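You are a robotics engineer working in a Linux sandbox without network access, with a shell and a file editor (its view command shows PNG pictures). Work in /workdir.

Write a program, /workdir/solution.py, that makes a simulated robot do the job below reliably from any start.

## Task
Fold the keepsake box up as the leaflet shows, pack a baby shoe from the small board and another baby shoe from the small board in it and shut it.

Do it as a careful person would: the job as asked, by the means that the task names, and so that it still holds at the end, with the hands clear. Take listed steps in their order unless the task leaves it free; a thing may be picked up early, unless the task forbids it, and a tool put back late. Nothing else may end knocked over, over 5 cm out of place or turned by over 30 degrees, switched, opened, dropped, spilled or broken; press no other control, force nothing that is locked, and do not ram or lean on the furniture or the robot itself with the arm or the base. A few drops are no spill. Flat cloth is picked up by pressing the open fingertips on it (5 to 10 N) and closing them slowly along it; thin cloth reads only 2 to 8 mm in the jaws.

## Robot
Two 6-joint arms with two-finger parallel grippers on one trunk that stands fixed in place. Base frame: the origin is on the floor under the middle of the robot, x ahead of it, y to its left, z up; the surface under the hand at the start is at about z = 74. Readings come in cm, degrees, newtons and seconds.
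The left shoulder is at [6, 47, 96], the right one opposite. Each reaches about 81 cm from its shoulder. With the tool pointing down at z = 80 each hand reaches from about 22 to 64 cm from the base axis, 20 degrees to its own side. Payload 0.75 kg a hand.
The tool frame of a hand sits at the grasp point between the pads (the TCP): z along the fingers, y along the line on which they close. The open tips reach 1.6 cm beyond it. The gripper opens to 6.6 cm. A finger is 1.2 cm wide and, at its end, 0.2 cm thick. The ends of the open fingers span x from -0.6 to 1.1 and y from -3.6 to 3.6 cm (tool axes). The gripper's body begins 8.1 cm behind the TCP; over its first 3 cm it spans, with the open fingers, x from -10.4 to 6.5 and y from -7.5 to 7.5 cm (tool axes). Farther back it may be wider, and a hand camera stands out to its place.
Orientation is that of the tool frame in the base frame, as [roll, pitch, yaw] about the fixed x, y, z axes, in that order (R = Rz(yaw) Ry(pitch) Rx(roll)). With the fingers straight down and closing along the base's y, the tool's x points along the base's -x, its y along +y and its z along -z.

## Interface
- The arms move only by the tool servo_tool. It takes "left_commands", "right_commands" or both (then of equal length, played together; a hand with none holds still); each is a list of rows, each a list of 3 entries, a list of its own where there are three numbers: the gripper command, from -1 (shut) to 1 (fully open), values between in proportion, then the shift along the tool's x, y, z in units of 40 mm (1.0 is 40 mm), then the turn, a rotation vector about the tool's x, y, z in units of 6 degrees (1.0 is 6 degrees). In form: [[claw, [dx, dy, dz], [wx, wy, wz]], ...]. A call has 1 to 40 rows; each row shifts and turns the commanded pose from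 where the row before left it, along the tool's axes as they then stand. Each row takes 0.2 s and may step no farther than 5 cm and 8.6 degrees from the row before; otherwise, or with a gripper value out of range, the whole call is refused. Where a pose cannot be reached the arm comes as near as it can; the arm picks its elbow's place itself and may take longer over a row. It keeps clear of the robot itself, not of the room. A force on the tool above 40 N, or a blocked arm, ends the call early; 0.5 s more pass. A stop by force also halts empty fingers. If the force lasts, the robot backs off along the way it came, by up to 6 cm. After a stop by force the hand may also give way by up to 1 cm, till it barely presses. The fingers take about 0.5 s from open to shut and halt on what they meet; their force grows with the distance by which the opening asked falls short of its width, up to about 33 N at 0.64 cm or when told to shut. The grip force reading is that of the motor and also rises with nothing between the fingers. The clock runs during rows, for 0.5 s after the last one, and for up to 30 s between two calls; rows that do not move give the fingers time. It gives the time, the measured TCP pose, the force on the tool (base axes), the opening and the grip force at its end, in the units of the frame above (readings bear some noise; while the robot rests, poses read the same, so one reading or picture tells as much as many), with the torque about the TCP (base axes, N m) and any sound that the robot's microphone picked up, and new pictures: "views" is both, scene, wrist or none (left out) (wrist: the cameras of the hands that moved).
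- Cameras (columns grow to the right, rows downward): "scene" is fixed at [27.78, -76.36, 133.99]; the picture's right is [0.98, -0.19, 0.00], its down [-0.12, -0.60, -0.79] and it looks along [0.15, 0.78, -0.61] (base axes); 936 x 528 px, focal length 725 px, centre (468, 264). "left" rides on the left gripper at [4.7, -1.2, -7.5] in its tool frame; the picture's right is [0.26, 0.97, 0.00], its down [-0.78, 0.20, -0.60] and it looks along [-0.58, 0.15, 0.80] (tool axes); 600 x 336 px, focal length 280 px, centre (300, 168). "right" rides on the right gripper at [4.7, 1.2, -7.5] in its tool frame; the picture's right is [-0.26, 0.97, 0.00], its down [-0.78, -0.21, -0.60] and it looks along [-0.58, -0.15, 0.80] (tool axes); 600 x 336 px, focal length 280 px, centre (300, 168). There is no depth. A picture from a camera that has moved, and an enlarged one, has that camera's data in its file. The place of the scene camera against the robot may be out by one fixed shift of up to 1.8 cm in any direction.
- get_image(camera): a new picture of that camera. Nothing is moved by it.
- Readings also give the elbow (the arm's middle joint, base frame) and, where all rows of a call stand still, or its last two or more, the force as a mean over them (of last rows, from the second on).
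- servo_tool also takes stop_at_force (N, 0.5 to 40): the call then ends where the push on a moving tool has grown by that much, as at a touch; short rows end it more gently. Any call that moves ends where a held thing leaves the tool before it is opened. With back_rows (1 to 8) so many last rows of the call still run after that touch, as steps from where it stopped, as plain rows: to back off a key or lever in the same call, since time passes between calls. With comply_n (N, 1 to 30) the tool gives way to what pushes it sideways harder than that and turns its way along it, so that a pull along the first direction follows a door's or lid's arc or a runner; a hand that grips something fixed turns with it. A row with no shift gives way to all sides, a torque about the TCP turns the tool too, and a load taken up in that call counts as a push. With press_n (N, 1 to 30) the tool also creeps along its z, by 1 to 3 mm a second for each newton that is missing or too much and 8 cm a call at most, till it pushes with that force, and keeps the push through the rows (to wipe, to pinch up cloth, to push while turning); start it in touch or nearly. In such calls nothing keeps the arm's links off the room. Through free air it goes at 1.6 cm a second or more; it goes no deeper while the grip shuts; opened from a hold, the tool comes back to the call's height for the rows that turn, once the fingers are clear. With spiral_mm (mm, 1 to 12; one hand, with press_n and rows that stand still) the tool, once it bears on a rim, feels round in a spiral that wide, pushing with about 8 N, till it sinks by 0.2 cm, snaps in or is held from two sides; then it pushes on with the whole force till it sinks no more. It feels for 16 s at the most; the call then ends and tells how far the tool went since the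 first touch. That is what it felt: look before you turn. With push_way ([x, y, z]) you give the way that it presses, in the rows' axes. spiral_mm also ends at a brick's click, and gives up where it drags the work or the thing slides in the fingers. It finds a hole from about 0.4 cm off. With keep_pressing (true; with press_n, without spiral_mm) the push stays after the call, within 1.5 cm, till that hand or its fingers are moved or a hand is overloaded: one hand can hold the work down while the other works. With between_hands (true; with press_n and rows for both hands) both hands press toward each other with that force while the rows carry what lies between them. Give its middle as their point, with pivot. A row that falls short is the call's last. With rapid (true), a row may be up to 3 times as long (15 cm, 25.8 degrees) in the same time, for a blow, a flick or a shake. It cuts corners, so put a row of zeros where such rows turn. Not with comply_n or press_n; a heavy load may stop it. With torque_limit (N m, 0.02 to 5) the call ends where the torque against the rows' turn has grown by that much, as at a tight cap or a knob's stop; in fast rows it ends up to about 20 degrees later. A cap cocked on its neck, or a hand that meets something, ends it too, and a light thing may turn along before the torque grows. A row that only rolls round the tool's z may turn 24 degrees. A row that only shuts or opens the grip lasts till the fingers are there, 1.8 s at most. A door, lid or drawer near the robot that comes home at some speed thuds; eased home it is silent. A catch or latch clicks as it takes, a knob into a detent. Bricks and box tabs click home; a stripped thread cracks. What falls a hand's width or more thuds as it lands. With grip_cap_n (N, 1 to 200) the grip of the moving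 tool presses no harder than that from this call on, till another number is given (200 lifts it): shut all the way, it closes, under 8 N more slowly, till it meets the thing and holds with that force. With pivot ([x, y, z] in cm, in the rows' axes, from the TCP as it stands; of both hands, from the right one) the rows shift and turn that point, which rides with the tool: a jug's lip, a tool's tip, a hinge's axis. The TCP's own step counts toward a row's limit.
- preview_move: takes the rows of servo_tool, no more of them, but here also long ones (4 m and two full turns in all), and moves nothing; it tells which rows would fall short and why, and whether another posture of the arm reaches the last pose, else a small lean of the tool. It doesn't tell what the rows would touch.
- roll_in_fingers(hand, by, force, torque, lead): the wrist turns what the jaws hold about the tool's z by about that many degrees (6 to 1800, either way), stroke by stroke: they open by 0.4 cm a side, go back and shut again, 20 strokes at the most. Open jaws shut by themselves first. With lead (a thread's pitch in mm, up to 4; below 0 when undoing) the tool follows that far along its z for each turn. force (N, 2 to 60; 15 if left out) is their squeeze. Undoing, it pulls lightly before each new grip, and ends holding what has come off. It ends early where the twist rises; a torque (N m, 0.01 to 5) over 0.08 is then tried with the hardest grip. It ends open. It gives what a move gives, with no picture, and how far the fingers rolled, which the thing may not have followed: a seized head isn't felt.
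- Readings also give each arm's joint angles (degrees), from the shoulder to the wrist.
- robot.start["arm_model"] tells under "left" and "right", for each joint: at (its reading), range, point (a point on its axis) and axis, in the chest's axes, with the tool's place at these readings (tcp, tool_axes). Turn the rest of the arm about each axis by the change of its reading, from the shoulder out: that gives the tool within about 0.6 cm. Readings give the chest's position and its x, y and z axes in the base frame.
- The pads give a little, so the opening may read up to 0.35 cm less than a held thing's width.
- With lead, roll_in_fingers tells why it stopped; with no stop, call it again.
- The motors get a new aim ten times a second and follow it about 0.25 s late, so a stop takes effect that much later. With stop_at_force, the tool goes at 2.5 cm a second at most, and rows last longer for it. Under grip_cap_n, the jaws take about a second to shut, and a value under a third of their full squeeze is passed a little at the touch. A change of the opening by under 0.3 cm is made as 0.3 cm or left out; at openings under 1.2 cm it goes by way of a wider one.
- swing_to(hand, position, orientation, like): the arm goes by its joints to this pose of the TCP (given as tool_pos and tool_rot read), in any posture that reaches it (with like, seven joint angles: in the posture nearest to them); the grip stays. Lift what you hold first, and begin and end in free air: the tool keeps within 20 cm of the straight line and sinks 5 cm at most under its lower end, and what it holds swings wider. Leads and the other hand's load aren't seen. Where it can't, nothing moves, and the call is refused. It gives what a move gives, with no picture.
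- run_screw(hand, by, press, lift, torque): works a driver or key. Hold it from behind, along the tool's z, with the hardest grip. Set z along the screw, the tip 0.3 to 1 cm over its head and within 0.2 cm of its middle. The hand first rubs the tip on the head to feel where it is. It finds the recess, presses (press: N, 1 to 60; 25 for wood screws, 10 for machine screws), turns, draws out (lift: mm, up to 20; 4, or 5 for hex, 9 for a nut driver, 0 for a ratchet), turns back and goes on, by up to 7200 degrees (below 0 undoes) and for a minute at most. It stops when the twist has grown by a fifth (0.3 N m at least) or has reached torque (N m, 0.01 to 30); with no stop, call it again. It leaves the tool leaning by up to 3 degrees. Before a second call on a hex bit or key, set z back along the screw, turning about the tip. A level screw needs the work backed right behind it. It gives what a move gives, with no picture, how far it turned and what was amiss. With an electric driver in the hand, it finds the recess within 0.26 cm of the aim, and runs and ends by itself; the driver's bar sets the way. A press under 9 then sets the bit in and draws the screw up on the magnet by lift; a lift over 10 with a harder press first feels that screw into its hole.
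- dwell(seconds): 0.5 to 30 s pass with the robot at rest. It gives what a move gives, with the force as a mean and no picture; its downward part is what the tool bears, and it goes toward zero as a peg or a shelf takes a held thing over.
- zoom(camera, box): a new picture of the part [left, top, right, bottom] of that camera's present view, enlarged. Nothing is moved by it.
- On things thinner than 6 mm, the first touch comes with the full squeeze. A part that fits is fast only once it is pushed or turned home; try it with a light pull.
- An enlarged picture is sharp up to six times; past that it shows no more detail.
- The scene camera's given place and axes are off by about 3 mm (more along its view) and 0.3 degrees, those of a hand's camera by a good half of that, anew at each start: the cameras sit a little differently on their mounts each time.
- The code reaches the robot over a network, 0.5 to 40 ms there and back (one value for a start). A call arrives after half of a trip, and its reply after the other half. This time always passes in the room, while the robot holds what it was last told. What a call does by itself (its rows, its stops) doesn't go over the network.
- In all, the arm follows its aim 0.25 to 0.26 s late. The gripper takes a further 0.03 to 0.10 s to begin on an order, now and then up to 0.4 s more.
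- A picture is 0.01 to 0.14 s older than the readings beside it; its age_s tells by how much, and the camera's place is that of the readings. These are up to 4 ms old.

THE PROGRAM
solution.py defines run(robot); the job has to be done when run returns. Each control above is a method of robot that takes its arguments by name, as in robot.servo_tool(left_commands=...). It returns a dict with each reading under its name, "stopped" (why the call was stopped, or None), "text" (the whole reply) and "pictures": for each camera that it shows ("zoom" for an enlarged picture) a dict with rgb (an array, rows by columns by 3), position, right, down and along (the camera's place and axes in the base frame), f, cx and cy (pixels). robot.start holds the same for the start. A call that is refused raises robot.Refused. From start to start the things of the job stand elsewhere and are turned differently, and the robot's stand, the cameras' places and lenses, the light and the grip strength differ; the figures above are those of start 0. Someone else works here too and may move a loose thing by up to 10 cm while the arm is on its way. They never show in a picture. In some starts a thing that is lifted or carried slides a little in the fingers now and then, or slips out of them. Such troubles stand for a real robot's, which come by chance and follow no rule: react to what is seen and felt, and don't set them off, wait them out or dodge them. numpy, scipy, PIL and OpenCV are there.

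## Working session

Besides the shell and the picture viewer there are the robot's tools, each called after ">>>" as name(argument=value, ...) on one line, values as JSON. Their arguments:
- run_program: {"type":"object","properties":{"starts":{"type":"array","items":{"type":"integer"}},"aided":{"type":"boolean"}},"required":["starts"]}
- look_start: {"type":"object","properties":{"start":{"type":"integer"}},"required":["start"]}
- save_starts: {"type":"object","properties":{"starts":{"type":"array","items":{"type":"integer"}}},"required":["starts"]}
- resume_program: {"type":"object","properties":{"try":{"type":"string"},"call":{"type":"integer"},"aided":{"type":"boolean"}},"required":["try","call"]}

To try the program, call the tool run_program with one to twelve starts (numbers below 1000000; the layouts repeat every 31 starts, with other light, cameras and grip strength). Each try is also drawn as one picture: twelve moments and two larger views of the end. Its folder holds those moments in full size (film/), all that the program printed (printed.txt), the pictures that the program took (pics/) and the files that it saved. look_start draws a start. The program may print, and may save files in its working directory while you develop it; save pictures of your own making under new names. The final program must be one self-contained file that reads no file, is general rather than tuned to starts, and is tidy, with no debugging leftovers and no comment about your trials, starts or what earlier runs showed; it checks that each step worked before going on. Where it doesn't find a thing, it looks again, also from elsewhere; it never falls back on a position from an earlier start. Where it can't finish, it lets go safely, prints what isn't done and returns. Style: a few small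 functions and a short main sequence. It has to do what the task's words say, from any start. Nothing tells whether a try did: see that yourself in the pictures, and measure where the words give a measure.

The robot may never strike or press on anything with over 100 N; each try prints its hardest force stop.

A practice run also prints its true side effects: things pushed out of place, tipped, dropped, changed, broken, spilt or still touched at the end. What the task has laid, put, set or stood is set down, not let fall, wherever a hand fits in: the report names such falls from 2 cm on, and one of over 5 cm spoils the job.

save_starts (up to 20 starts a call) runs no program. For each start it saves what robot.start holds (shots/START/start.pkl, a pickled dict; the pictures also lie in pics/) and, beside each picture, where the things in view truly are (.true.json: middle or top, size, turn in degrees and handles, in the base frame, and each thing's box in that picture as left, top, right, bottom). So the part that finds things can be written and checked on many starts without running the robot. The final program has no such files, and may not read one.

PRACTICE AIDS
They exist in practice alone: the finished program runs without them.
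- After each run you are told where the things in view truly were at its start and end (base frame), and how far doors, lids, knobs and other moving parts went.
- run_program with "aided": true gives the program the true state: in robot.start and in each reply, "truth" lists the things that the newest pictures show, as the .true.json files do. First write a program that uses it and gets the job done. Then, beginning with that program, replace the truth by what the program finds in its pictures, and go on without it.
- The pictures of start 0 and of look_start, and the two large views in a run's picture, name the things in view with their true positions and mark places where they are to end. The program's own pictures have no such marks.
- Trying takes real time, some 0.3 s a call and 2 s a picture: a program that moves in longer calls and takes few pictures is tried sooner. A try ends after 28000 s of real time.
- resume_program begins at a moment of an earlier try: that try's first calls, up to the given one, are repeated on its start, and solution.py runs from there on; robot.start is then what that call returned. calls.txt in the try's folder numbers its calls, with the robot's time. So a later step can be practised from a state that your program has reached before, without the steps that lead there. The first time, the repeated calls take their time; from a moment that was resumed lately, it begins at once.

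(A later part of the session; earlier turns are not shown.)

>>> run_program(starts=[145,127], aided=true)

```text
start 145: the program ran to its end; ended at 1296 s after 745 calls; force stops 0; side effects: none; picture: runs/098_start145/film.png
truly, at the start (base frame, cm): keepsake box middle [46.2, -3.4, 74.1], turned -158.0 degrees; baby shoe middle [53.7, 28.5, 76.2], turned -75.0 degrees; keepsake box inside top [46.2, -3.5, 74.3], turned -158.0 degrees; baby shoe middle [40.0, 25.5, 76.2], turned -80.0 degrees; keepsake box right side middle [36.0, -7.4, 74.1], turned to -0.0 degrees (shut 90.0, open 0.0); keepsake box right front ear middle [32.1, 2.6, 74.1], turned to -0.0 degrees (shut 90.0, open 0.0); keepsake box front wall middle [42.2, 6.8, 74.1], turned to -0.0 degrees (shut 90.0, open 0.0); keepsake box right back ear middle [40.0, -17.4, 74.1], turned to 0.0 degrees (shut 90.0, open 0.0); small board middle [46.9, 27.0, 74.2], turned -78.0 degrees; keepsake box wall top middle [41.0, 9.7, 74.1], turned to -0.0 degrees (shut 90.0, open 0.0); keepsake box inner wall middle [39.9, 12.5, 74.1], turned to -0.0 degrees (shut 90.0, open 0.0); keepsake box back wall middle [50.2, -13.5, 74.1], turned to -0.0 degrees (shut 90.0, open 0.0); keepsake box left side middle [56.3, 0.6, 74.1], turned to -0.0 degrees (shut 90.0, open 0.0); keepsake box left front ear middle [52.4, 10.6, 74.1], turned to -0.0 degrees (shut 90.0, open 0.0); keepsake box right lid wing middle [45.0, -27.1, 74.1], turned to 0.0 degrees (shut 90.0, open 0.0); keepsake box left back ear middle [60.3, -9.4, 74.1], turned to 0.0 degrees (shut 90.0, open 0.0)
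truly, at the end (base frame, cm): keepsake box wall top middle [35.6, 3.9, 79.7], turned to 80.9 degrees (shut 90.0, open 0.0); keepsake box front wall middle [35.6, 4.2, 76.9], turned to 89.6 degrees (shut 90.0, open 0.0); keepsake box inner wall middle [35.6, 3.5, 77.0], turned to 98.3 degrees (shut 90.0, open 0.0); keepsake box lid flap middle [35.6, 3.0, 77.0], turned to 86.2 degrees (shut 90.0, open 0.0); small board middle [46.9, 26.7, 74.2], turned -77.0 degrees; keepsake box lid middle [35.6, -4.7, 79.4], turned to 93.7 degrees (shut 90.0, open 0.0); keepsake box right side middle [27.5, -4.0, 76.9], turned to 89.9 degrees (shut 90.0, open 0.0); keepsake box right lid wing middle [28.0, -4.4, 77.3], turned to 91.3 degrees (shut 90.0, open 0.0); keepsake box back wall middle [35.6, -12.3, 76.9], turned to 87.8 degrees (shut 90.0, open 0.0); keepsake box left side middle [43.8, -4.0, 76.9], turned to 89.9 degrees (shut 90.0, open 0.0); red network plug middle [46.3, -64.6, 75.8], turned 0.0 degrees; black power plug middle [41.5, -69.3, 75.8], turned 0.0 degrees
truly, parts that move: keepsake box right side turns from 90 (shut) to 0 (open) degrees: -0 at the start, -0 to 155.8 on the way, 89.9 at the end; keepsake box right front ear turns from 90 (shut) to 0 (open) degrees: -0 at the start, -60.3 to 153.9 on the way, 89.6 at the end; keepsake box front wall turns from 90 (shut) to 0 (open) degrees: -0 at the start, -2.3 to 90.5 on the way, 89.6 at the end; keepsake box right back ear turns from 90 (shut) to 0 (open) degrees: 0 at the start, -60.3 to 153.2 on the way, 89.5 at the end; keepsake box wall top turns from 90 (shut) to 0 (open) degrees: -0 at the start, -0 to 98.3 on the way, 80.9 at the end; keepsake box inner wall turns from 90 (shut) to 0 (open) degrees: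 -0 at the start, -0 to 109.7 on the way, 98.3 at the end; keepsake box back wall turns from 90 (shut) to 0 (open) degrees: -0 at the start, -0.5 to 90.5 on the way, 87.8 at the end; keepsake box left side turns from 90 (shut) to 0 (open) degrees: -0 at the start, -0 to 156.5 on the way, 89.9 at the end

start 127: the program ran to its end; ended at 855 s after 449 calls; force stops 0; side effects: none; picture: runs/098_start127/film.png
truly, at the start (base frame, cm): keepsake box middle [32.7, 6.4, 74.1], turned -179.0 degrees; baby shoe middle [50.8, 30.1, 76.2], turned 80.0 degrees; keepsake box inside top [32.7, 6.2, 74.3], turned -179.0 degrees; baby shoe middle [36.9, 32.0, 76.2], turned 85.0 degrees; keepsake box back wall middle [32.9, -4.5, 74.1], turned to -0.0 degrees (shut 90.0, open 0.0); keepsake box right side middle [21.8, 6.2, 74.1], turned to -0.0 degrees (shut 90.0, open 0.0); keepsake box right back ear middle [22.0, -4.5, 74.1], turned to 0.0 degrees (shut 90.0, open 0.0); small board middle [43.8, 31.0, 74.2], turned 82.0 degrees; keepsake box left side middle [43.7, 6.6, 74.1], turned to -0.0 degrees (shut 90.0, open 0.0); keepsake box left back ear middle [43.8, -4.2, 74.1], turned to 0.0 degrees (shut 90.0, open 0.0); keepsake box front wall middle [32.6, 17.3, 74.1], turned to -0.0 degrees (shut 90.0, open 0.0); keepsake box lid middle [33.1, -14.9, 74.1], turned to 0.0 degrees (shut 90.0, open 0.0); keepsake box right front ear middle [21.7, 17.0, 74.1], turned to -0.0 degrees (shut 90.0, open 0.0); keepsake box right lid wing middle [23.3, -15.4, 74.1], turned to 0.0 degrees (shut 90.0, open 0.0); keepsake box wall top middle [32.5, 20.4, 74.1], turned to -0.0 degrees (shut 90.0, open 0.0); keepsake box inner wall middle [32.4, 23.5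, 74.1], turned to -0.0 degrees (shut 90.0, open 0.0)
truly, at the end (base frame, cm): keepsake box middle [34.9, -9.0, 74.2], turned -180.0 degrees; baby shoe middle [50.8, 30.1, 76.2], turned 80.0 degrees; keepsake box inside top [34.9, -9.2, 74.3], turned -180.0 degrees; baby shoe middle [36.9, 32.0, 76.2], turned 85.0 degrees; keepsake box lid flap middle [34.9, -40.3, 74.2], turned to 0.2 degrees (shut 90.0, open 0.0); keepsake box lid middle [34.9, -30.3, 74.1], turned to 0.0 degrees (shut 90.0, open 0.0); keepsake box right lid wing middle [25.1, -30.7, 74.2], turned to 0.3 degrees (shut 90.0, open 0.0); keepsake box wall top middle [34.9, -1.2, 79.8], turned to 70.1 degrees (shut 90.0, open 0.0); small board middle [43.8, 31.0, 74.2], turned 82.0 degrees; keepsake box front wall middle [34.9, -0.8, 76.9], turned to 89.7 degrees (shut 90.0, open 0.0); keepsake box right front ear middle [29.7, -1.2, 76.9], turned to 89.6 degrees (shut 90.0, open 0.0); keepsake box inner wall middle [34.9, -1.6, 77.2], turned to 106.8 degrees (shut 90.0, open 0.0); keepsake box left lid wing middle [44.7, -30.7, 74.2], turned to 0.2 degrees (shut 90.0, open 0.0); keepsake box left front ear middle [40.1, -1.2, 76.9], turned to 89.6 degrees (shut 90.0, open 0.0); keepsake box back wall middle [34.9, -19.9, 74.1], turned to -0.0 degrees (shut 90.0, open 0.0); keepsake box right back ear middle [29.7, -16.8, 76.9], turned to 90.8 degrees (shut 90.0, open 0.0)
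truly, parts that move: keepsake box back wall turns from 90 (shut) to 0 (open) degrees: -0 at the start, -1.2 to 0.6 on the way, -0 at the end; keepsake box right side turns from 90 (shut) to 0 (open) degrees: -0 at the start, -0 to 155.2 on the way, 89.8 at the end; keepsake box right back ear turns from 90 (shut) to 0 (open) degrees: 0 at the start, -57.7 to 154.6 on the way, 90.8 at the end; keepsake box left side turns from 90 (shut) to 0 (open) degrees: -0 at the start, -0 to 156 on the way, 90 at the end; keepsake box left back ear turns from 90 (shut) to 0 (open) degrees: 0 at the start, -63.8 to 152.6 on the way, 89.6 at the end; keepsake box front wall turns from 90 (shut) to 0 (open) degrees: -0 at the start, -2.2 to 90.5 on the way, 89.7 at the end; keepsake box lid turns from 90 (shut) to 0 (open) degrees: 0 at the start, -0.2 to 0.3 on the way, 0 at the end; keepsake box right front ear turns from 90 (shut) to 0 (open) degrees: -0 at the start, -57.7 to 153.7 on the way, 89.6 at the end
```

```bash
cd /workdir; cat runs/098_start127/printed.txt; ls runs/098_start127 | head -50 | tr '\n' ' '; grep -n "" runs/098_start127/log.txt | awk -F'#' '$2+0>=325 || /SOUND|STOP/' | cut -c1-260 | tail -n 110; sed -n '/^def roll_over/,/^def fold_lid_edge/p' src/steps.py
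```

```text
calls.txt film film.png log.txt look0024.pkl look0028.pkl look0046.pkl look0050.pkl look0053.pkl look0103.pkl look0107.pkl look0114.pkl look0118.pkl look0121.pkl look0171.pkl look0175.pkl look0182.pkl look0186.pkl look0189.pkl look0200.pkl look0204.pkl look0207.pkl look0218.pkl look0222.pkl look0229.pkl look0233.pkl look0236.pkl look0247.pkl look0251.pkl look0254.pkl look0264.pkl look0268.pkl look0275.pkl look0279.pkl look0282.pkl look0332.pkl look0336.pkl look0339.pkl look0367.pkl look0371.pkl look0377.pkl look0381.pkl look0387.pkl look0391.pkl look0397.pkl look0401.pkl look0407.pkl look0411.pkl look0417.pkl look0421.pkl 194:#325   walk 168.2 25 1 0 ahead0.00 g1.56 lead-0.10 [-3.5  1.5  8.1] F[ 1.4 -2.1  4. ] w4.12 inner=12 top=62 front=89 [34.9, -8.9, -1.0]
195:#326   walk 178.0 25 0 0 ahead0.00 g1.56 lead-0.17 [-3.6  1.8  7.1] F[ 0.9 -2.4  3.8] w4.14 inner=12 top=79 front=84 [34.9, -8.9, -1.0]
196:#326 peak178 g1.56 lead-0.17 [-3.6  1.8  7.1] F[ 0.9 -2.4  3.8] w4.14 inner=12 top=79 front=84 [34.9, -8.9, -1.0]
197:#327 hold [ 2.5 -2.2  0.5] F[-0.6 -1.9 17.9] w0.0 fbe=90 fw=90 nbe=91 nw=89 ffe=90 front=50 inner=1 nfe=91 top=38 [34.9, -8.9, -1.0]
198:#332 look stand_back [210, 228] [35.2 -9.2 -0.5] moved [-0.1 -0.4 -0.6] err [ 0.3 -0.3  0.5] front:46>48(50) top:44>40(38)
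199:#336 look approach [170, 25] [35.4 -9.7 -0.4] moved [ 0.2 -0.4  0.1] err [ 0.5 -0.8  0.6]
200:#337 hold [ 2.6 -0.3  0.6] F[ 0.4 -0.3 18.1] w0.0 fw=90 fbe=90 nbe=91 ffe=90 nw=89 front=50 nfe=91 top=38 inner=1 [34.9, -8.8, -1.0]
201:#339 look steady [169] [35.4 -9.6 -0.5] moved [ 0.1  0.1 -0.1] err [ 0.5 -0.8  0.5]
202:#339 hold [ 2.5 -0.4  0.6] F[-0.2 -0.8 18.2] w0.0 fw=90 fbe=90 nbe=91 ffe=90 nw=89 front=50 nfe=91 top=38 inner=1 [34.9, -8.8, -1.0]
203:#340 over [-3.9 16.4  7.4] F[0.6 0.3 1.4] w6.58 fw=90 inner=1 fbe=90 top=38 nbe=91 front=50 ffe=90 nfe=91 nw=89 [34.9, -8.8, -1.0]
204:#341 roll[58.4 51.4  2.5 18.6  0. ] lead[0.1 0.1 0.2] [-4.1 11.9  7.4] F[-1.7  3.2  0.9] w6.57 inner=2 top=43 fw=90 fbe=90 nfe=91 front=69 nbe=91 ffe=90 nw=89 [34.9, -8.8, -1.0]
205:#342 roll[70.  60.   5.  18.6  0. ] lead[0.1 0.  0.3] [-4.1  9.5  7. ] F[-1.2  3.8  1.4] w6.57 top=48 inner=2 fw=90 nfe=91 fbe=90 front=82 nbe=91 ffe=90 nw=89 [34.9, -8.8, -1.0]
206:#343 roll[75.  67.5  6.5 18.6  0. ] lead[0.2 0.  0.3] [-4.1  8.1  6.4] F[-1.8  2.9  1.7] w6.57 top=52 inner=3 nfe=91 fw=90 front=89 fbe=90 nbe=91 ffe=90 nw=89 [34.9, -8.8, -1.0]
207:#344 roll[80.  75.   8.  18.6  0. ] lead[ 0.3 -0.   0.3] [-4.1  7.2  5.4] F[-1.   3.8  2.2] w6.55 top=64 nfe=91 inner=6 front=90 fw=90 fbe=90 nw=89 nbe=91 ffe=90 [34.9, -8.8, -1.0]
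208:#345 roll[81.  80.   9.  18.6  0.5] lead[0.4 0.  0.5] [-4.1  6.7  4.9] F[-1.6  2.5  2.5] w6.06 nfe=91 top=73 inner=7 front=90 fw=90 fbe=90 nw=89 nbe=91 ffe=90 [34.9, -8.8, -1.0]
209:#346 roll[82.  85.  10.  18.6  1. ] lead[0.5 0.1 0.5] [-4.1  6.4  4.9] F[-2.2  3.7  3.3] w5.35 top=78 nfe=91 inner=9 front=90 fw=90 fbe=90 nw=89 nbe=91 ffe=90 [34.9, -8.8, -1.0]
210:#347 roll[86.  86.5 10.  18.6  1. ] lead[0.6 0.  0.6] [-4.1  6.3  4.7] F[-0.9  5.3  2.3] w5.35 nfe=91 top=83 inner=9 front=90 fw=90 fbe=90 nw=89 nbe=91 ffe=90 [34.9, -8.8, -1.0]
211:#348 roll[90.  88.  10.  18.6  1. ] lead[ 0.6 -0.2  0.8] [-4.1  6.1  4.4] F[-2.4  8.1  3.4] w5.38 nfe=91 inner=8 top=90 front=90 fw=90 fbe=90 nw=89 nbe=91 ffe=90 [34.9, -8.8, -1.0]
212:#349 roll[90.  90.3 20.  18.7  1. ] lead[ 0.6 -0.3  0.7] [-4.   6.2  4. ] F[-4.2 11.3  8.5] w5.17 nfe=90 inner=12 top=94 front=90 fw=90 fbe=90 nw=90 ffe=90 nbe=91 [34.9, -8.8, -1.0]
213:#350 roll[90.  92.7 30.  18.7  1. ] lead[ 0.5 -0.5  0.6] [-3.8  6.3  3.2] F[-5.2 11.2  9.2] w4.9 nfe=90 inner=20 top=97 front=90 fw=90 fbe=90 nw=90 ffe=90 nbe=91 [34.9, -8.8, -1.0]
214:#351 roll[90.  95.  40.  18.8  1. ] lead[ 0.1 -0.7  0.5] [-3.5  6.6  2.4] F[-4.1 10.2  9.7] w4.3 nfe=90 inner=33 top=98 front=90 fw=90 fbe=90 nw=90 ffe=90 nbe=91 [34.9, -8.8, 0.0]
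215:STOP 352 stopped in row 1 (left hand): the held thing left the tool; the commanded pose is now the measured one
216:#352 roll[90.  95.7 46.7 18.9  1. ] lead[0. 0. 0.] [-3.4  6.8  1.8] F[-0.4  0.6 -0.9] w3.89 nfe=90 inner=43 front=90 top=98 fw=90 fbe=90 nw=90 ffe=90 nbe=91 [34.9, -8.8, 0.0]
217:STOP 353 stopped in row 2 (left hand): the held thing left the tool; the commanded pose is now the measured one
218:#353 roll[90.  96.3 53.3 19.1  1. ] lead[0. 0. 0.] [-3.6  7.1  0.9] F[-1.1 -0.3  0. ] w3.38 nfe=90 inner=54 front=90 top=98 fw=90 fbe=90 nw=90 ffe=90 nbe=91 [34.9, -8.9, 0.0]
219:#354 roll[90.  97.  60.  19.2  1. ] lead[-0.2 -0.2  0.4] [-3.7  7.3  0.6] F[-0.6  2.9  3.2] w2.92 nfe=90 inner=60 front=90 top=98 fw=90 fbe=90 nw=90 ffe=90 nbe=91 [34.9, -8.9, 0.0]
220:#355 pinch [-3.3  8.6  0.9] F[ 2.4 -5.7 -2.8] w0.82 nfe=90 front=90 inner=110 top=70 fbe=90 fw=90 ffe=90 nw=90 nbe=91 [35.4, -8.5, 0.0]
221:#356 light [-3.4  8.4  0.9] F[-0.7  5.5 -0.7] w0.82 nfe=90 front=90 inner=110 top=70 fbe=90 fw=90 ffe=90 nw=90 nbe=91 [35.4, -8.7, 0.0]
222:#357 down [-3.8  8.1  0.9] F[ 1.2  0.6 10.1] w0.82 nfe=90 front=90 inner=110 top=70 fw=90 fbe=90 ffe=90 nw=90 nbe=91 [34.9, -9.0, 0.0]
223:#358 down [-3.8  8.1  0.9] F[ 2.6 -1.1 14.4] w0.82 nfe=90 front=90 inner=110 top=70 fw=90 fbe=90 ffe=90 nw=90 nbe=91 [34.9, -9.0, 0.0]
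224:#359 down [-3.8  8.1  0.9] F[ 1.6 -1.9 16. ] w0.82 nfe=90 front=90 inner=109 top=71 fw=90 fbe=90 ffe=90 nw=90 nbe=91 [34.9, -9.0, 0.0]
225:#360 down [-3.8  8.1  0.8] F[ 2.7 -2.6 17.8] w0.82 nfe=90 front=90 inner=108 top=72 fw=90 fbe=90 ffe=90 nw=90 nbe=91 [34.9, -9.0, 0.0]
226:#361 open [-3.9  7.7  1.2] F[ 1.3 -1.3 -1.6] w3.96 nfe=90 inner=109 front=90 top=70 fw=90 fbe=90 nw=90 ffe=90 nbe=91 [34.9, -9.0, 0.0]
227:#362 hold [ 2.5 -0.5  0.6] F[-0.7  1.3  0.9] w0.0 top=70 fw=90 fbe=90 nfe=90 inner=109 front=90 nbe=91 ffe=90 nw=90 [34.9, -9.0, 0.0]
228:#367 look stand_back [224, 246] [35.2 -9.3 -0. ] moved [-0.2  0.3  0.5] err [ 0.3 -0.3 -0. ] front:60>89(90) top:70>60(70) inner:30>55(109)
229:#371 look approach [37, 237] [35.3 -9.1 -0.1] moved [ 0.1  0.2 -0.1] err [ 0.4 -0.1 -0.1] !top:81(70) !inner:99(109)
230:#372 seat [-0.1  7.5  6. ] F[ 0.1 -0.1 15.1] w0.0 top=70 inner=109 front=90 nfe=90 ffe=90 nw=90 fw=90 nbe=91 fbe=90 [34.9, -9.0, 0.0]
231:#377 look stand_back [199, 227] [35.3 -9.4 -0.1] moved [ 0.  -0.3 -0. ] err [ 0.4 -0.4 -0.1] !top:81(70) !inner:99(108)
232:#381 look approach [35, 210] [35.3 -9.1 -0.2] moved [-0.   0.2 -0.1] err [ 0.4 -0.1 -0.2] !top:81(70) !inner:99(108)
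233:#382 seat [0.1 7.4 6.1] F[ 0.5 -0.2 17.6] w0.0 top=70 inner=108 front=90 ffe=90 nfe=90 fw=90 nw=90 nbe=91 fbe=90 [34.9, -9.0, 0.0]
234:#387 look stand_back [194, 238] [35.3 -9.3 -0.1] moved [ 0.  -0.2  0.1] err [ 0.4 -0.3 -0.1] !top:81(70) !inner:99(108)
235:#391 look approach [34, 226] [35.3 -9.1 -0.2] moved [-0.   0.2 -0. ] err [ 0.4 -0.1 -0.2] !top:81(70) !inner:99(108)
236:#392 seat [0.  7.3 6. ] F[ 0.6 -0.9 19.2] w0.0 top=70 inner=108 front=90 nfe=90 ffe=90 nw=90 fw=90 nbe=91 fbe=90 [34.9, -9.0, 0.0]
237:#397 look stand_back [215, 211] [35.3 -9.3 -0.1] moved [ 0.  -0.2  0. ] err [ 0.4 -0.3 -0.1] !top:81(70) !inner:99(108)
238:#401 look approach [34, 220] [35.3 -9.1 -0.2] moved [-0.   0.2 -0. ] err [ 0.4 -0.1 -0.2] !top:81(70) !inner:99(108)
239:#402 seat [-0.1  7.5  6. ] F[ 1.8 -2.7 21.3] w0.0 top=70 inner=108 front=90 nfe=90 ffe=90 nw=90 fw=90 nbe=91 fbe=90 [34.9, -9.0, 0.0]
240:#407 look stand_back [189, 216] [35.3 -9.3 -0.1] moved [ 0.  -0.2  0.1] err [ 0.4 -0.3 -0.1] !top:81(70) !inner:99(108)
241:#411 look approach [40, 217] [35.3 -9.1 -0.2] moved [-0.   0.3 -0. ] err [ 0.4 -0.1 -0.2] !top:81(70) !inner:99(108)
242:#412 seat [-0.1  7.5  6. ] F[ 1.3 -1.4 25.4] w0.0 top=70 inner=108 front=90 nfe=90 ffe=90 nw=90 fw=90 nbe=91 fbe=90 [34.9, -9.0, 0.0]
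243:#417 look stand_back [192, 224] [35.3 -9.4 -0.1] moved [-0.  -0.3  0. ] err [ 0.4 -0.4 -0.1] !top:81(70) !inner:99(108)
244:#421 look approach [39, 221] [35.3 -9.1 -0.2] moved [-0.   0.3 -0.1] err [ 0.4 -0.1 -0.2] !top:81(70) !inner:99(108)
245:#422 seat [-0.1  7.4  6. ] F[ 1.1  0.6 29.8] w0.0 top=70 inner=107 front=90 nfe=90 ffe=90 nw=90 fw=90 nbe=91 fbe=90 [34.9, -9.0, 0.0]
246:#427 look stand_back [210, 204] [35.3 -9.4 -0.2] moved [ 0.  -0.2  0.1] err [ 0.4 -0.4 -0.2] !top:81(70) !inner:99(107)
247:#431 look approach [31, 215] [35.3 -9.1 -0.2] moved [-0.   0.3 -0. ] err [ 0.4 -0.1 -0.2] !top:81(70) !inner:99(107)
248:#432 seat [-0.1  7.5  6. ] F[ 1.4 -2.  32.3] w0.0 tilt=1 top=70 inner=107 front=90 nfe=90 ffe=90 nw=90 fw=90 nbe=91 fbe=90 [34.9, -9.0, 0.0]
249:#437 look stand_back [193, 210] [35.3 -9.4 -0.2] moved [ 0.  -0.3  0. ] err [ 0.4 -0.4 -0.2] !top:81(70) !inner:99(107)
250:#441 look approach [37, 209] [35.3 -9.1 -0.2] moved [-0.   0.3 -0.1] err [ 0.4 -0.1 -0.2] !top:81(70) !inner:99(107)
251:#442 seat [-0.1  7.3  6.1] F[ 1.8 -3.9 32.4] w0.0 tilt=1 top=71 inner=106 front=90 nfe=90 ffe=90 nw=90 fw=90 nbe=91 fbe=90 [34.9, -9.0, 0.0]
252:#447 look stand_back [204, 222] [35.3 -9.3 -0.1] moved [ 0.  -0.3  0.1] err [ 0.4 -0.3 -0.1] !top:81(70) !inner:99(107)
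def roll_over(arm, box):
    """Turn the top of the front wall in over the ears, with one finger inside the box and one outside."""
    B = box.frame()
    outward = B[:3, 1]

    def jaws(front, top, inner, spot, backed, clear=0):
        box.angles.update(front=front, top=top, inner=inner)
        inside = apply(box.frame('inner'), [-4, spot, -clear])
        height = min(4, inside[2] - TABLE - np.interp(inner, [10, 60], [1, 0]))
        behind = apply(box.frame('front'), [-4, 8 + height, -.15])
        outside = backed * behind + (1 - backed) * (inside + 5.4 * outward - 3.6 * UP)
        across = unit(outside - inside)
        roll = np.interp(front + top + inner, [150, 230], [0, 10])
        R = rot(-roll * across) @ frame(np.cross(across, B[:3, 0]), -B[:3, 0])
        return dict(G=tool((outside + inside) / 2, R), width=np.linalg.norm(outside - inside))

    found = [box.angles[name] for name in FRONT]
    first = jaws(*found, 18.6, 0, 1.5)
    hover(arm, first['G'], first['width'], 5).to(**first, step=1.5).go(); log('over', arm, box, ALL)
    # Angles of the three creases, spot on the inner wall, share of the outer finger, push inward and down, moves.
    stages = [(*found, 18.6, 0, 0, 0, 0), (70, 60, 5, 18.6, 0, 2, 1, 2), (80, 75, 8, 18.6, 0, 3, 2, 2),
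              (82, 85, 10, 18.6, 1, 3, 4, 2), (90, 88, 10, 18.6, 1, 4, 5, 2), (90, 95, 40, 18.8, 1, 2, 5, 3),
              (90, 97, 60, 19.2, 1, 0, 6, 3)]
    for *where, inward, down in between(stages):
        arm.follow(**jaws(*where), load=-inward * outward - down * UP, step=.7, turn=3).go()
        log(f'roll{np.array(where)} lead{arm.lead}', arm, box, ALL)


def pinch_home(rig, box):
    """Pinch the doubled front wall, and slide it down in a light grip until its tabs click into the floor."""
    arm, B = rig.left, box.frame(); ACT = ['front', 'top', 'inner', 'near front ear']
    G = tool(apply(B, [-4, 7.8, 1.1]), arm.goal()[:3, :3])
    for twist in (0, 0, 4, -4, 0):
        arm.to(G @ pose(0, rot(twist * UP)), width=0, load=6 * B[:3, 1] + 3 * UP, rows=6).go(); log('pinch', arm, box, ALL)
        if arm.reading('grip_width') < 1.15 and not twist:
            break
    with suppress(Failure):
        arm.stay(load=0, rows=3).go(grip_cap_n=7); log('light', arm, box, ALL)
        for down in (6, 10, 14, 18):
            if rig.clicks > 1 or apply(arm.pose(), TIP)[2] < TABLE + .5:
                break
            arm.stay(load=-down * UP, rows=4).go(); log('down', arm, box, ALL)
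    arm.stay(width=4, load=0, rows=3).go(grip_cap_n=200); log('open', arm, box, ALL)
    box.angles.update(LOCKED if rig.clicks or FAKE else dict(front=60, top=70, inner=30))
    withdraw(arm, 7).go()


def fold_front(rig, box):
    """Raise the front wall, roll it over the ears and lock it."""
    left, right = rig.arms

    def steady(spot, lean):
        hold(rig, box, right, spot, lean); log('hold', right, box, ALL)
        confirm(rig, box); log('hold', right, box, ALL)

    def curl(count):
        move_box(rig, box, [35, -8.5, 0])
        steady((2.4, -1.8), 20)
        raise_panel(box, left, 'inner', X, 1, CURL_UP); log('hold', right, box, ALL)

    def is_curled():
        stand_back(rig, box, 'front', 'top')
        return box.angles['front'] > 30 or FAKE

    def latch(count):
        steady((2.4, -.5), 26)
        roll_over(left, box)
        pinch_home(rig, box); log('hold', right, box, ALL)

    def is_latched():
        stand_back(rig, box, *FRONT)
        return box.angles['front'] > 79

    def seat(count):
        hold_wall(rig, box, 30, 12 + 3 * count); log('seat', left, box, ALL)

    def has_clicked():
        stand_back(rig, box)
        return rig.clicks or FAKE

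    rig.clicks = 0
    insist(rig, box, curl, is_curled, 'the front wall is not up')
    insist(rig, box, latch, is_latched, 'the front wall is not rolled over')
    box.angles.update(LOCKED)
    box.locked.update(LOCKED)
    if rig.clicks < 2:
        insist(rig, box, seat, has_clicked, 'the tabs of the front wall have not clicked')


def fold_lid_edge(rig, box, name):
```

```bash
cd /workdir && grep -n "floor\|around\|grip\|carried\|open\|STOP\|filled\|shoes\|SOUND" runs/098_start145/log.txt | tail -n 50 | cut -c1-220
```

```text
124:#217 around [ -9.1 -12.4   3.3] F[0.3 0.4 1.6] w6.55 nbe=-31 nw=90 [38.6, -4.3, -1.0]
127:#221 open [-3.6 -7.8  2.9] F[ 1.7  2.4 -1.9] w3.98 nbe=90 nw=90 [38.5, -4.4, -1.0]
131:#235 around [-8.8 12.   3.2] F[ 1.1 -0.8  0.5] w6.59 nfe=-31 nw=90 [38.5, -4.4, -1.0]
134:#239 open [-3.8  7.7  3.1] F[ 2.4 -3.9 -2. ] w3.98 nfe=91 nw=90 [38.5, -4.4, -1.0]
141:#264 around [ 8.9 11.8  2.3] F[-0.7  0.2  1.3] w6.55 ffe=-30 fw=89 [34.8, -16.2, -1.0]
144:#268 open [4.  7.5 3.2] F[-1.4 -2.1  0.6] w3.98 ffe=90 fw=90 [34.3, -16.3, -2.0]
148:#282 around [  9.1 -12.2   3.2] F[1.1 1.  1.3] w6.59 fbe=-30 fw=90 [34.3, -16.3, -2.0]
151:#286 open [ 3.8 -7.7  3.2] F[ 1.9  1.7 -1.5] w3.94 fbe=91 fw=90 [34.3, -16.3, -2.0]
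232:SOUND 387 heard: click, click
234:#388 open [-3.9  7.9  0.8] F[ 1.  -0.7 -1.3] w3.98 nfe=90 front=90 inner=99 top=80 fw=90 fbe=91 nw=90 ffe=90 nbe=90 [35.8, -8.6, -1.0]
381:#610 shoes [53.  28.4] 13 | [39.6 25.4] 8 | true [(53.7, 28.5, 76.2, 15.0, 0), (40.0, 25.5, 76.2, 10.0, 0)]
382:#613 shoes [53.  28.4] 13 | [39.7 25.3] 8 | true [(53.7, 28.5, 76.2, 15.0, 0), (40.0, 25.5, 76.2, 10.0, 0)]
383:#616 shoes [52.7 28.3] 13 | [39.7 25.3] 8 | true [(53.7, 28.5, 76.2, 15.0, 0), (40.0, 25.5, 76.2, 10.0, 0)]
384:#618 floor [10.3 17.7  0.2] F[ 0.6 -1.6  3. ] w5.5  [31.9, 6.7, 8.0]
385:#619 around [10.7 17.4  1.1] F[ 1.5 -0.7 -0.7] w5.5  [31.9, 6.7, 8.0]
386:#620 grip [10.6 17.5  1.2] F[ 0.4  0.4 -0.2] w3.74  [31.9, 6.7, 8.0]
388:#621 carried [10.3 17.8  8.3] F[ 0.2  0.9 -2.7] w3.74  [31.9, 6.7, 8.0]
390:#622 carried [ 0.3 -3.2  7.9] F[-2.8  2.5  0.5] w3.74  [31.9, 6.7, 8.0]
393:#625 carried [ 0.2 -3.4  7.6] F[ 2.7 -3.7 -0.8] w3.74  [31.9, 6.7, 8.0]
395:#626 carried [ 0.3 -3.4  1.6] F[ 0.  -0.5  0.9] w3.74  [31.9, 6.7, 8.0]
397:#627 carried [ 0.4 -3.4  0.9] F[-2.1  2.5 12.7] w3.71  [31.9, 6.6, 8.0]
399:#628 open [ 0.4 -3.4  0.9] F[ 1.3 -1.2  0.1] w5.03  [31.9, 6.6, 8.0]
401:#636 shoes [52.  27.6] 18 | [32.3  3.3] 7 | true [(33.0, 3.5, 76.1, 9.0, 0), (53.7, 28.4, 76.2, 16.0, 0)]
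402:#636 shoes [52.  27.6] 18 | true [(33.0, 3.5, 76.1, 9.0, 0), (53.7, 28.4, 76.2, 16.0, 0)]
403:#636 filled {-3.6}
404:#639 shoes [53.3 28.2] 13 | true [(33.0, 3.5, 76.1, 9.0, 0), (53.7, 28.4, 76.2, 16.0, 0)]
405:#642 shoes [53.2 28.2] 13 | true [(33.0, 3.5, 76.1, 9.0, 0), (53.7, 28.4, 76.2, 16.0, 0)]
406:#644 floor [24.5 18.8  0.2] F[0.6 0.3 6.6] w5.5  [31.9, 6.6, 8.0]
407:#645 around [24.5 18.7  0.7] F[ 0.4  0.2 -1.6] w5.5  [31.9, 6.6, 8.0]
408:#646 grip [24.8 18.6  0.9] F[ 1.7 -1.1  0.9] w3.78  [31.9, 6.6, 8.0]
410:#647 carried [24.4 18.8  8. ] F[-0.3 -0.1 -1.1] w3.78  [31.9, 6.6, 8.0]
412:#648 carried [0.5 2.2 7.6] F[-1.5  1.8 -0.2] w3.78  [31.9, 6.6, 8.0]
415:#651 carried [0.5 2.2 7.4] F[ 1.5 -2.3 -2.3] w3.78  [31.9, 6.6, 8.0]
417:#652 carried [0.7 2.3 1.4] F[ 0.6 -0.7 -0.1] w3.78  [31.9, 6.6, 8.0]
419:#653 carried [0.8 2.3 0.6] F[-2.7  2.7 12. ] w3.78  [32.0, 6.6, 8.0]
421:#654 open [0.9 2.1 0.6] F[ 0.3 -1.3  0.1] w5.07  [32.0, 6.6, 8.0]
423:#662 shoes [31.7  9.1] 6 | true [(33.1, 3.7, 76.1, 9.0, 0), (32.4, 9.4, 76.1, 9.0, 0)]
424:#662 shoes [32.5  3.6] 7 | true [(33.1, 3.7, 76.1, 9.0, 0), (32.4, 9.4, 76.1, 9.0, 0)]
425:#662 shoes true [(33.1, 3.7, 76.1, 9.0, 0), (32.4, 9.4, 76.1, 9.0, 0)]
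426:#662 filled {2.0, -3.6}
427:#662 STAGE pack the shoes
```

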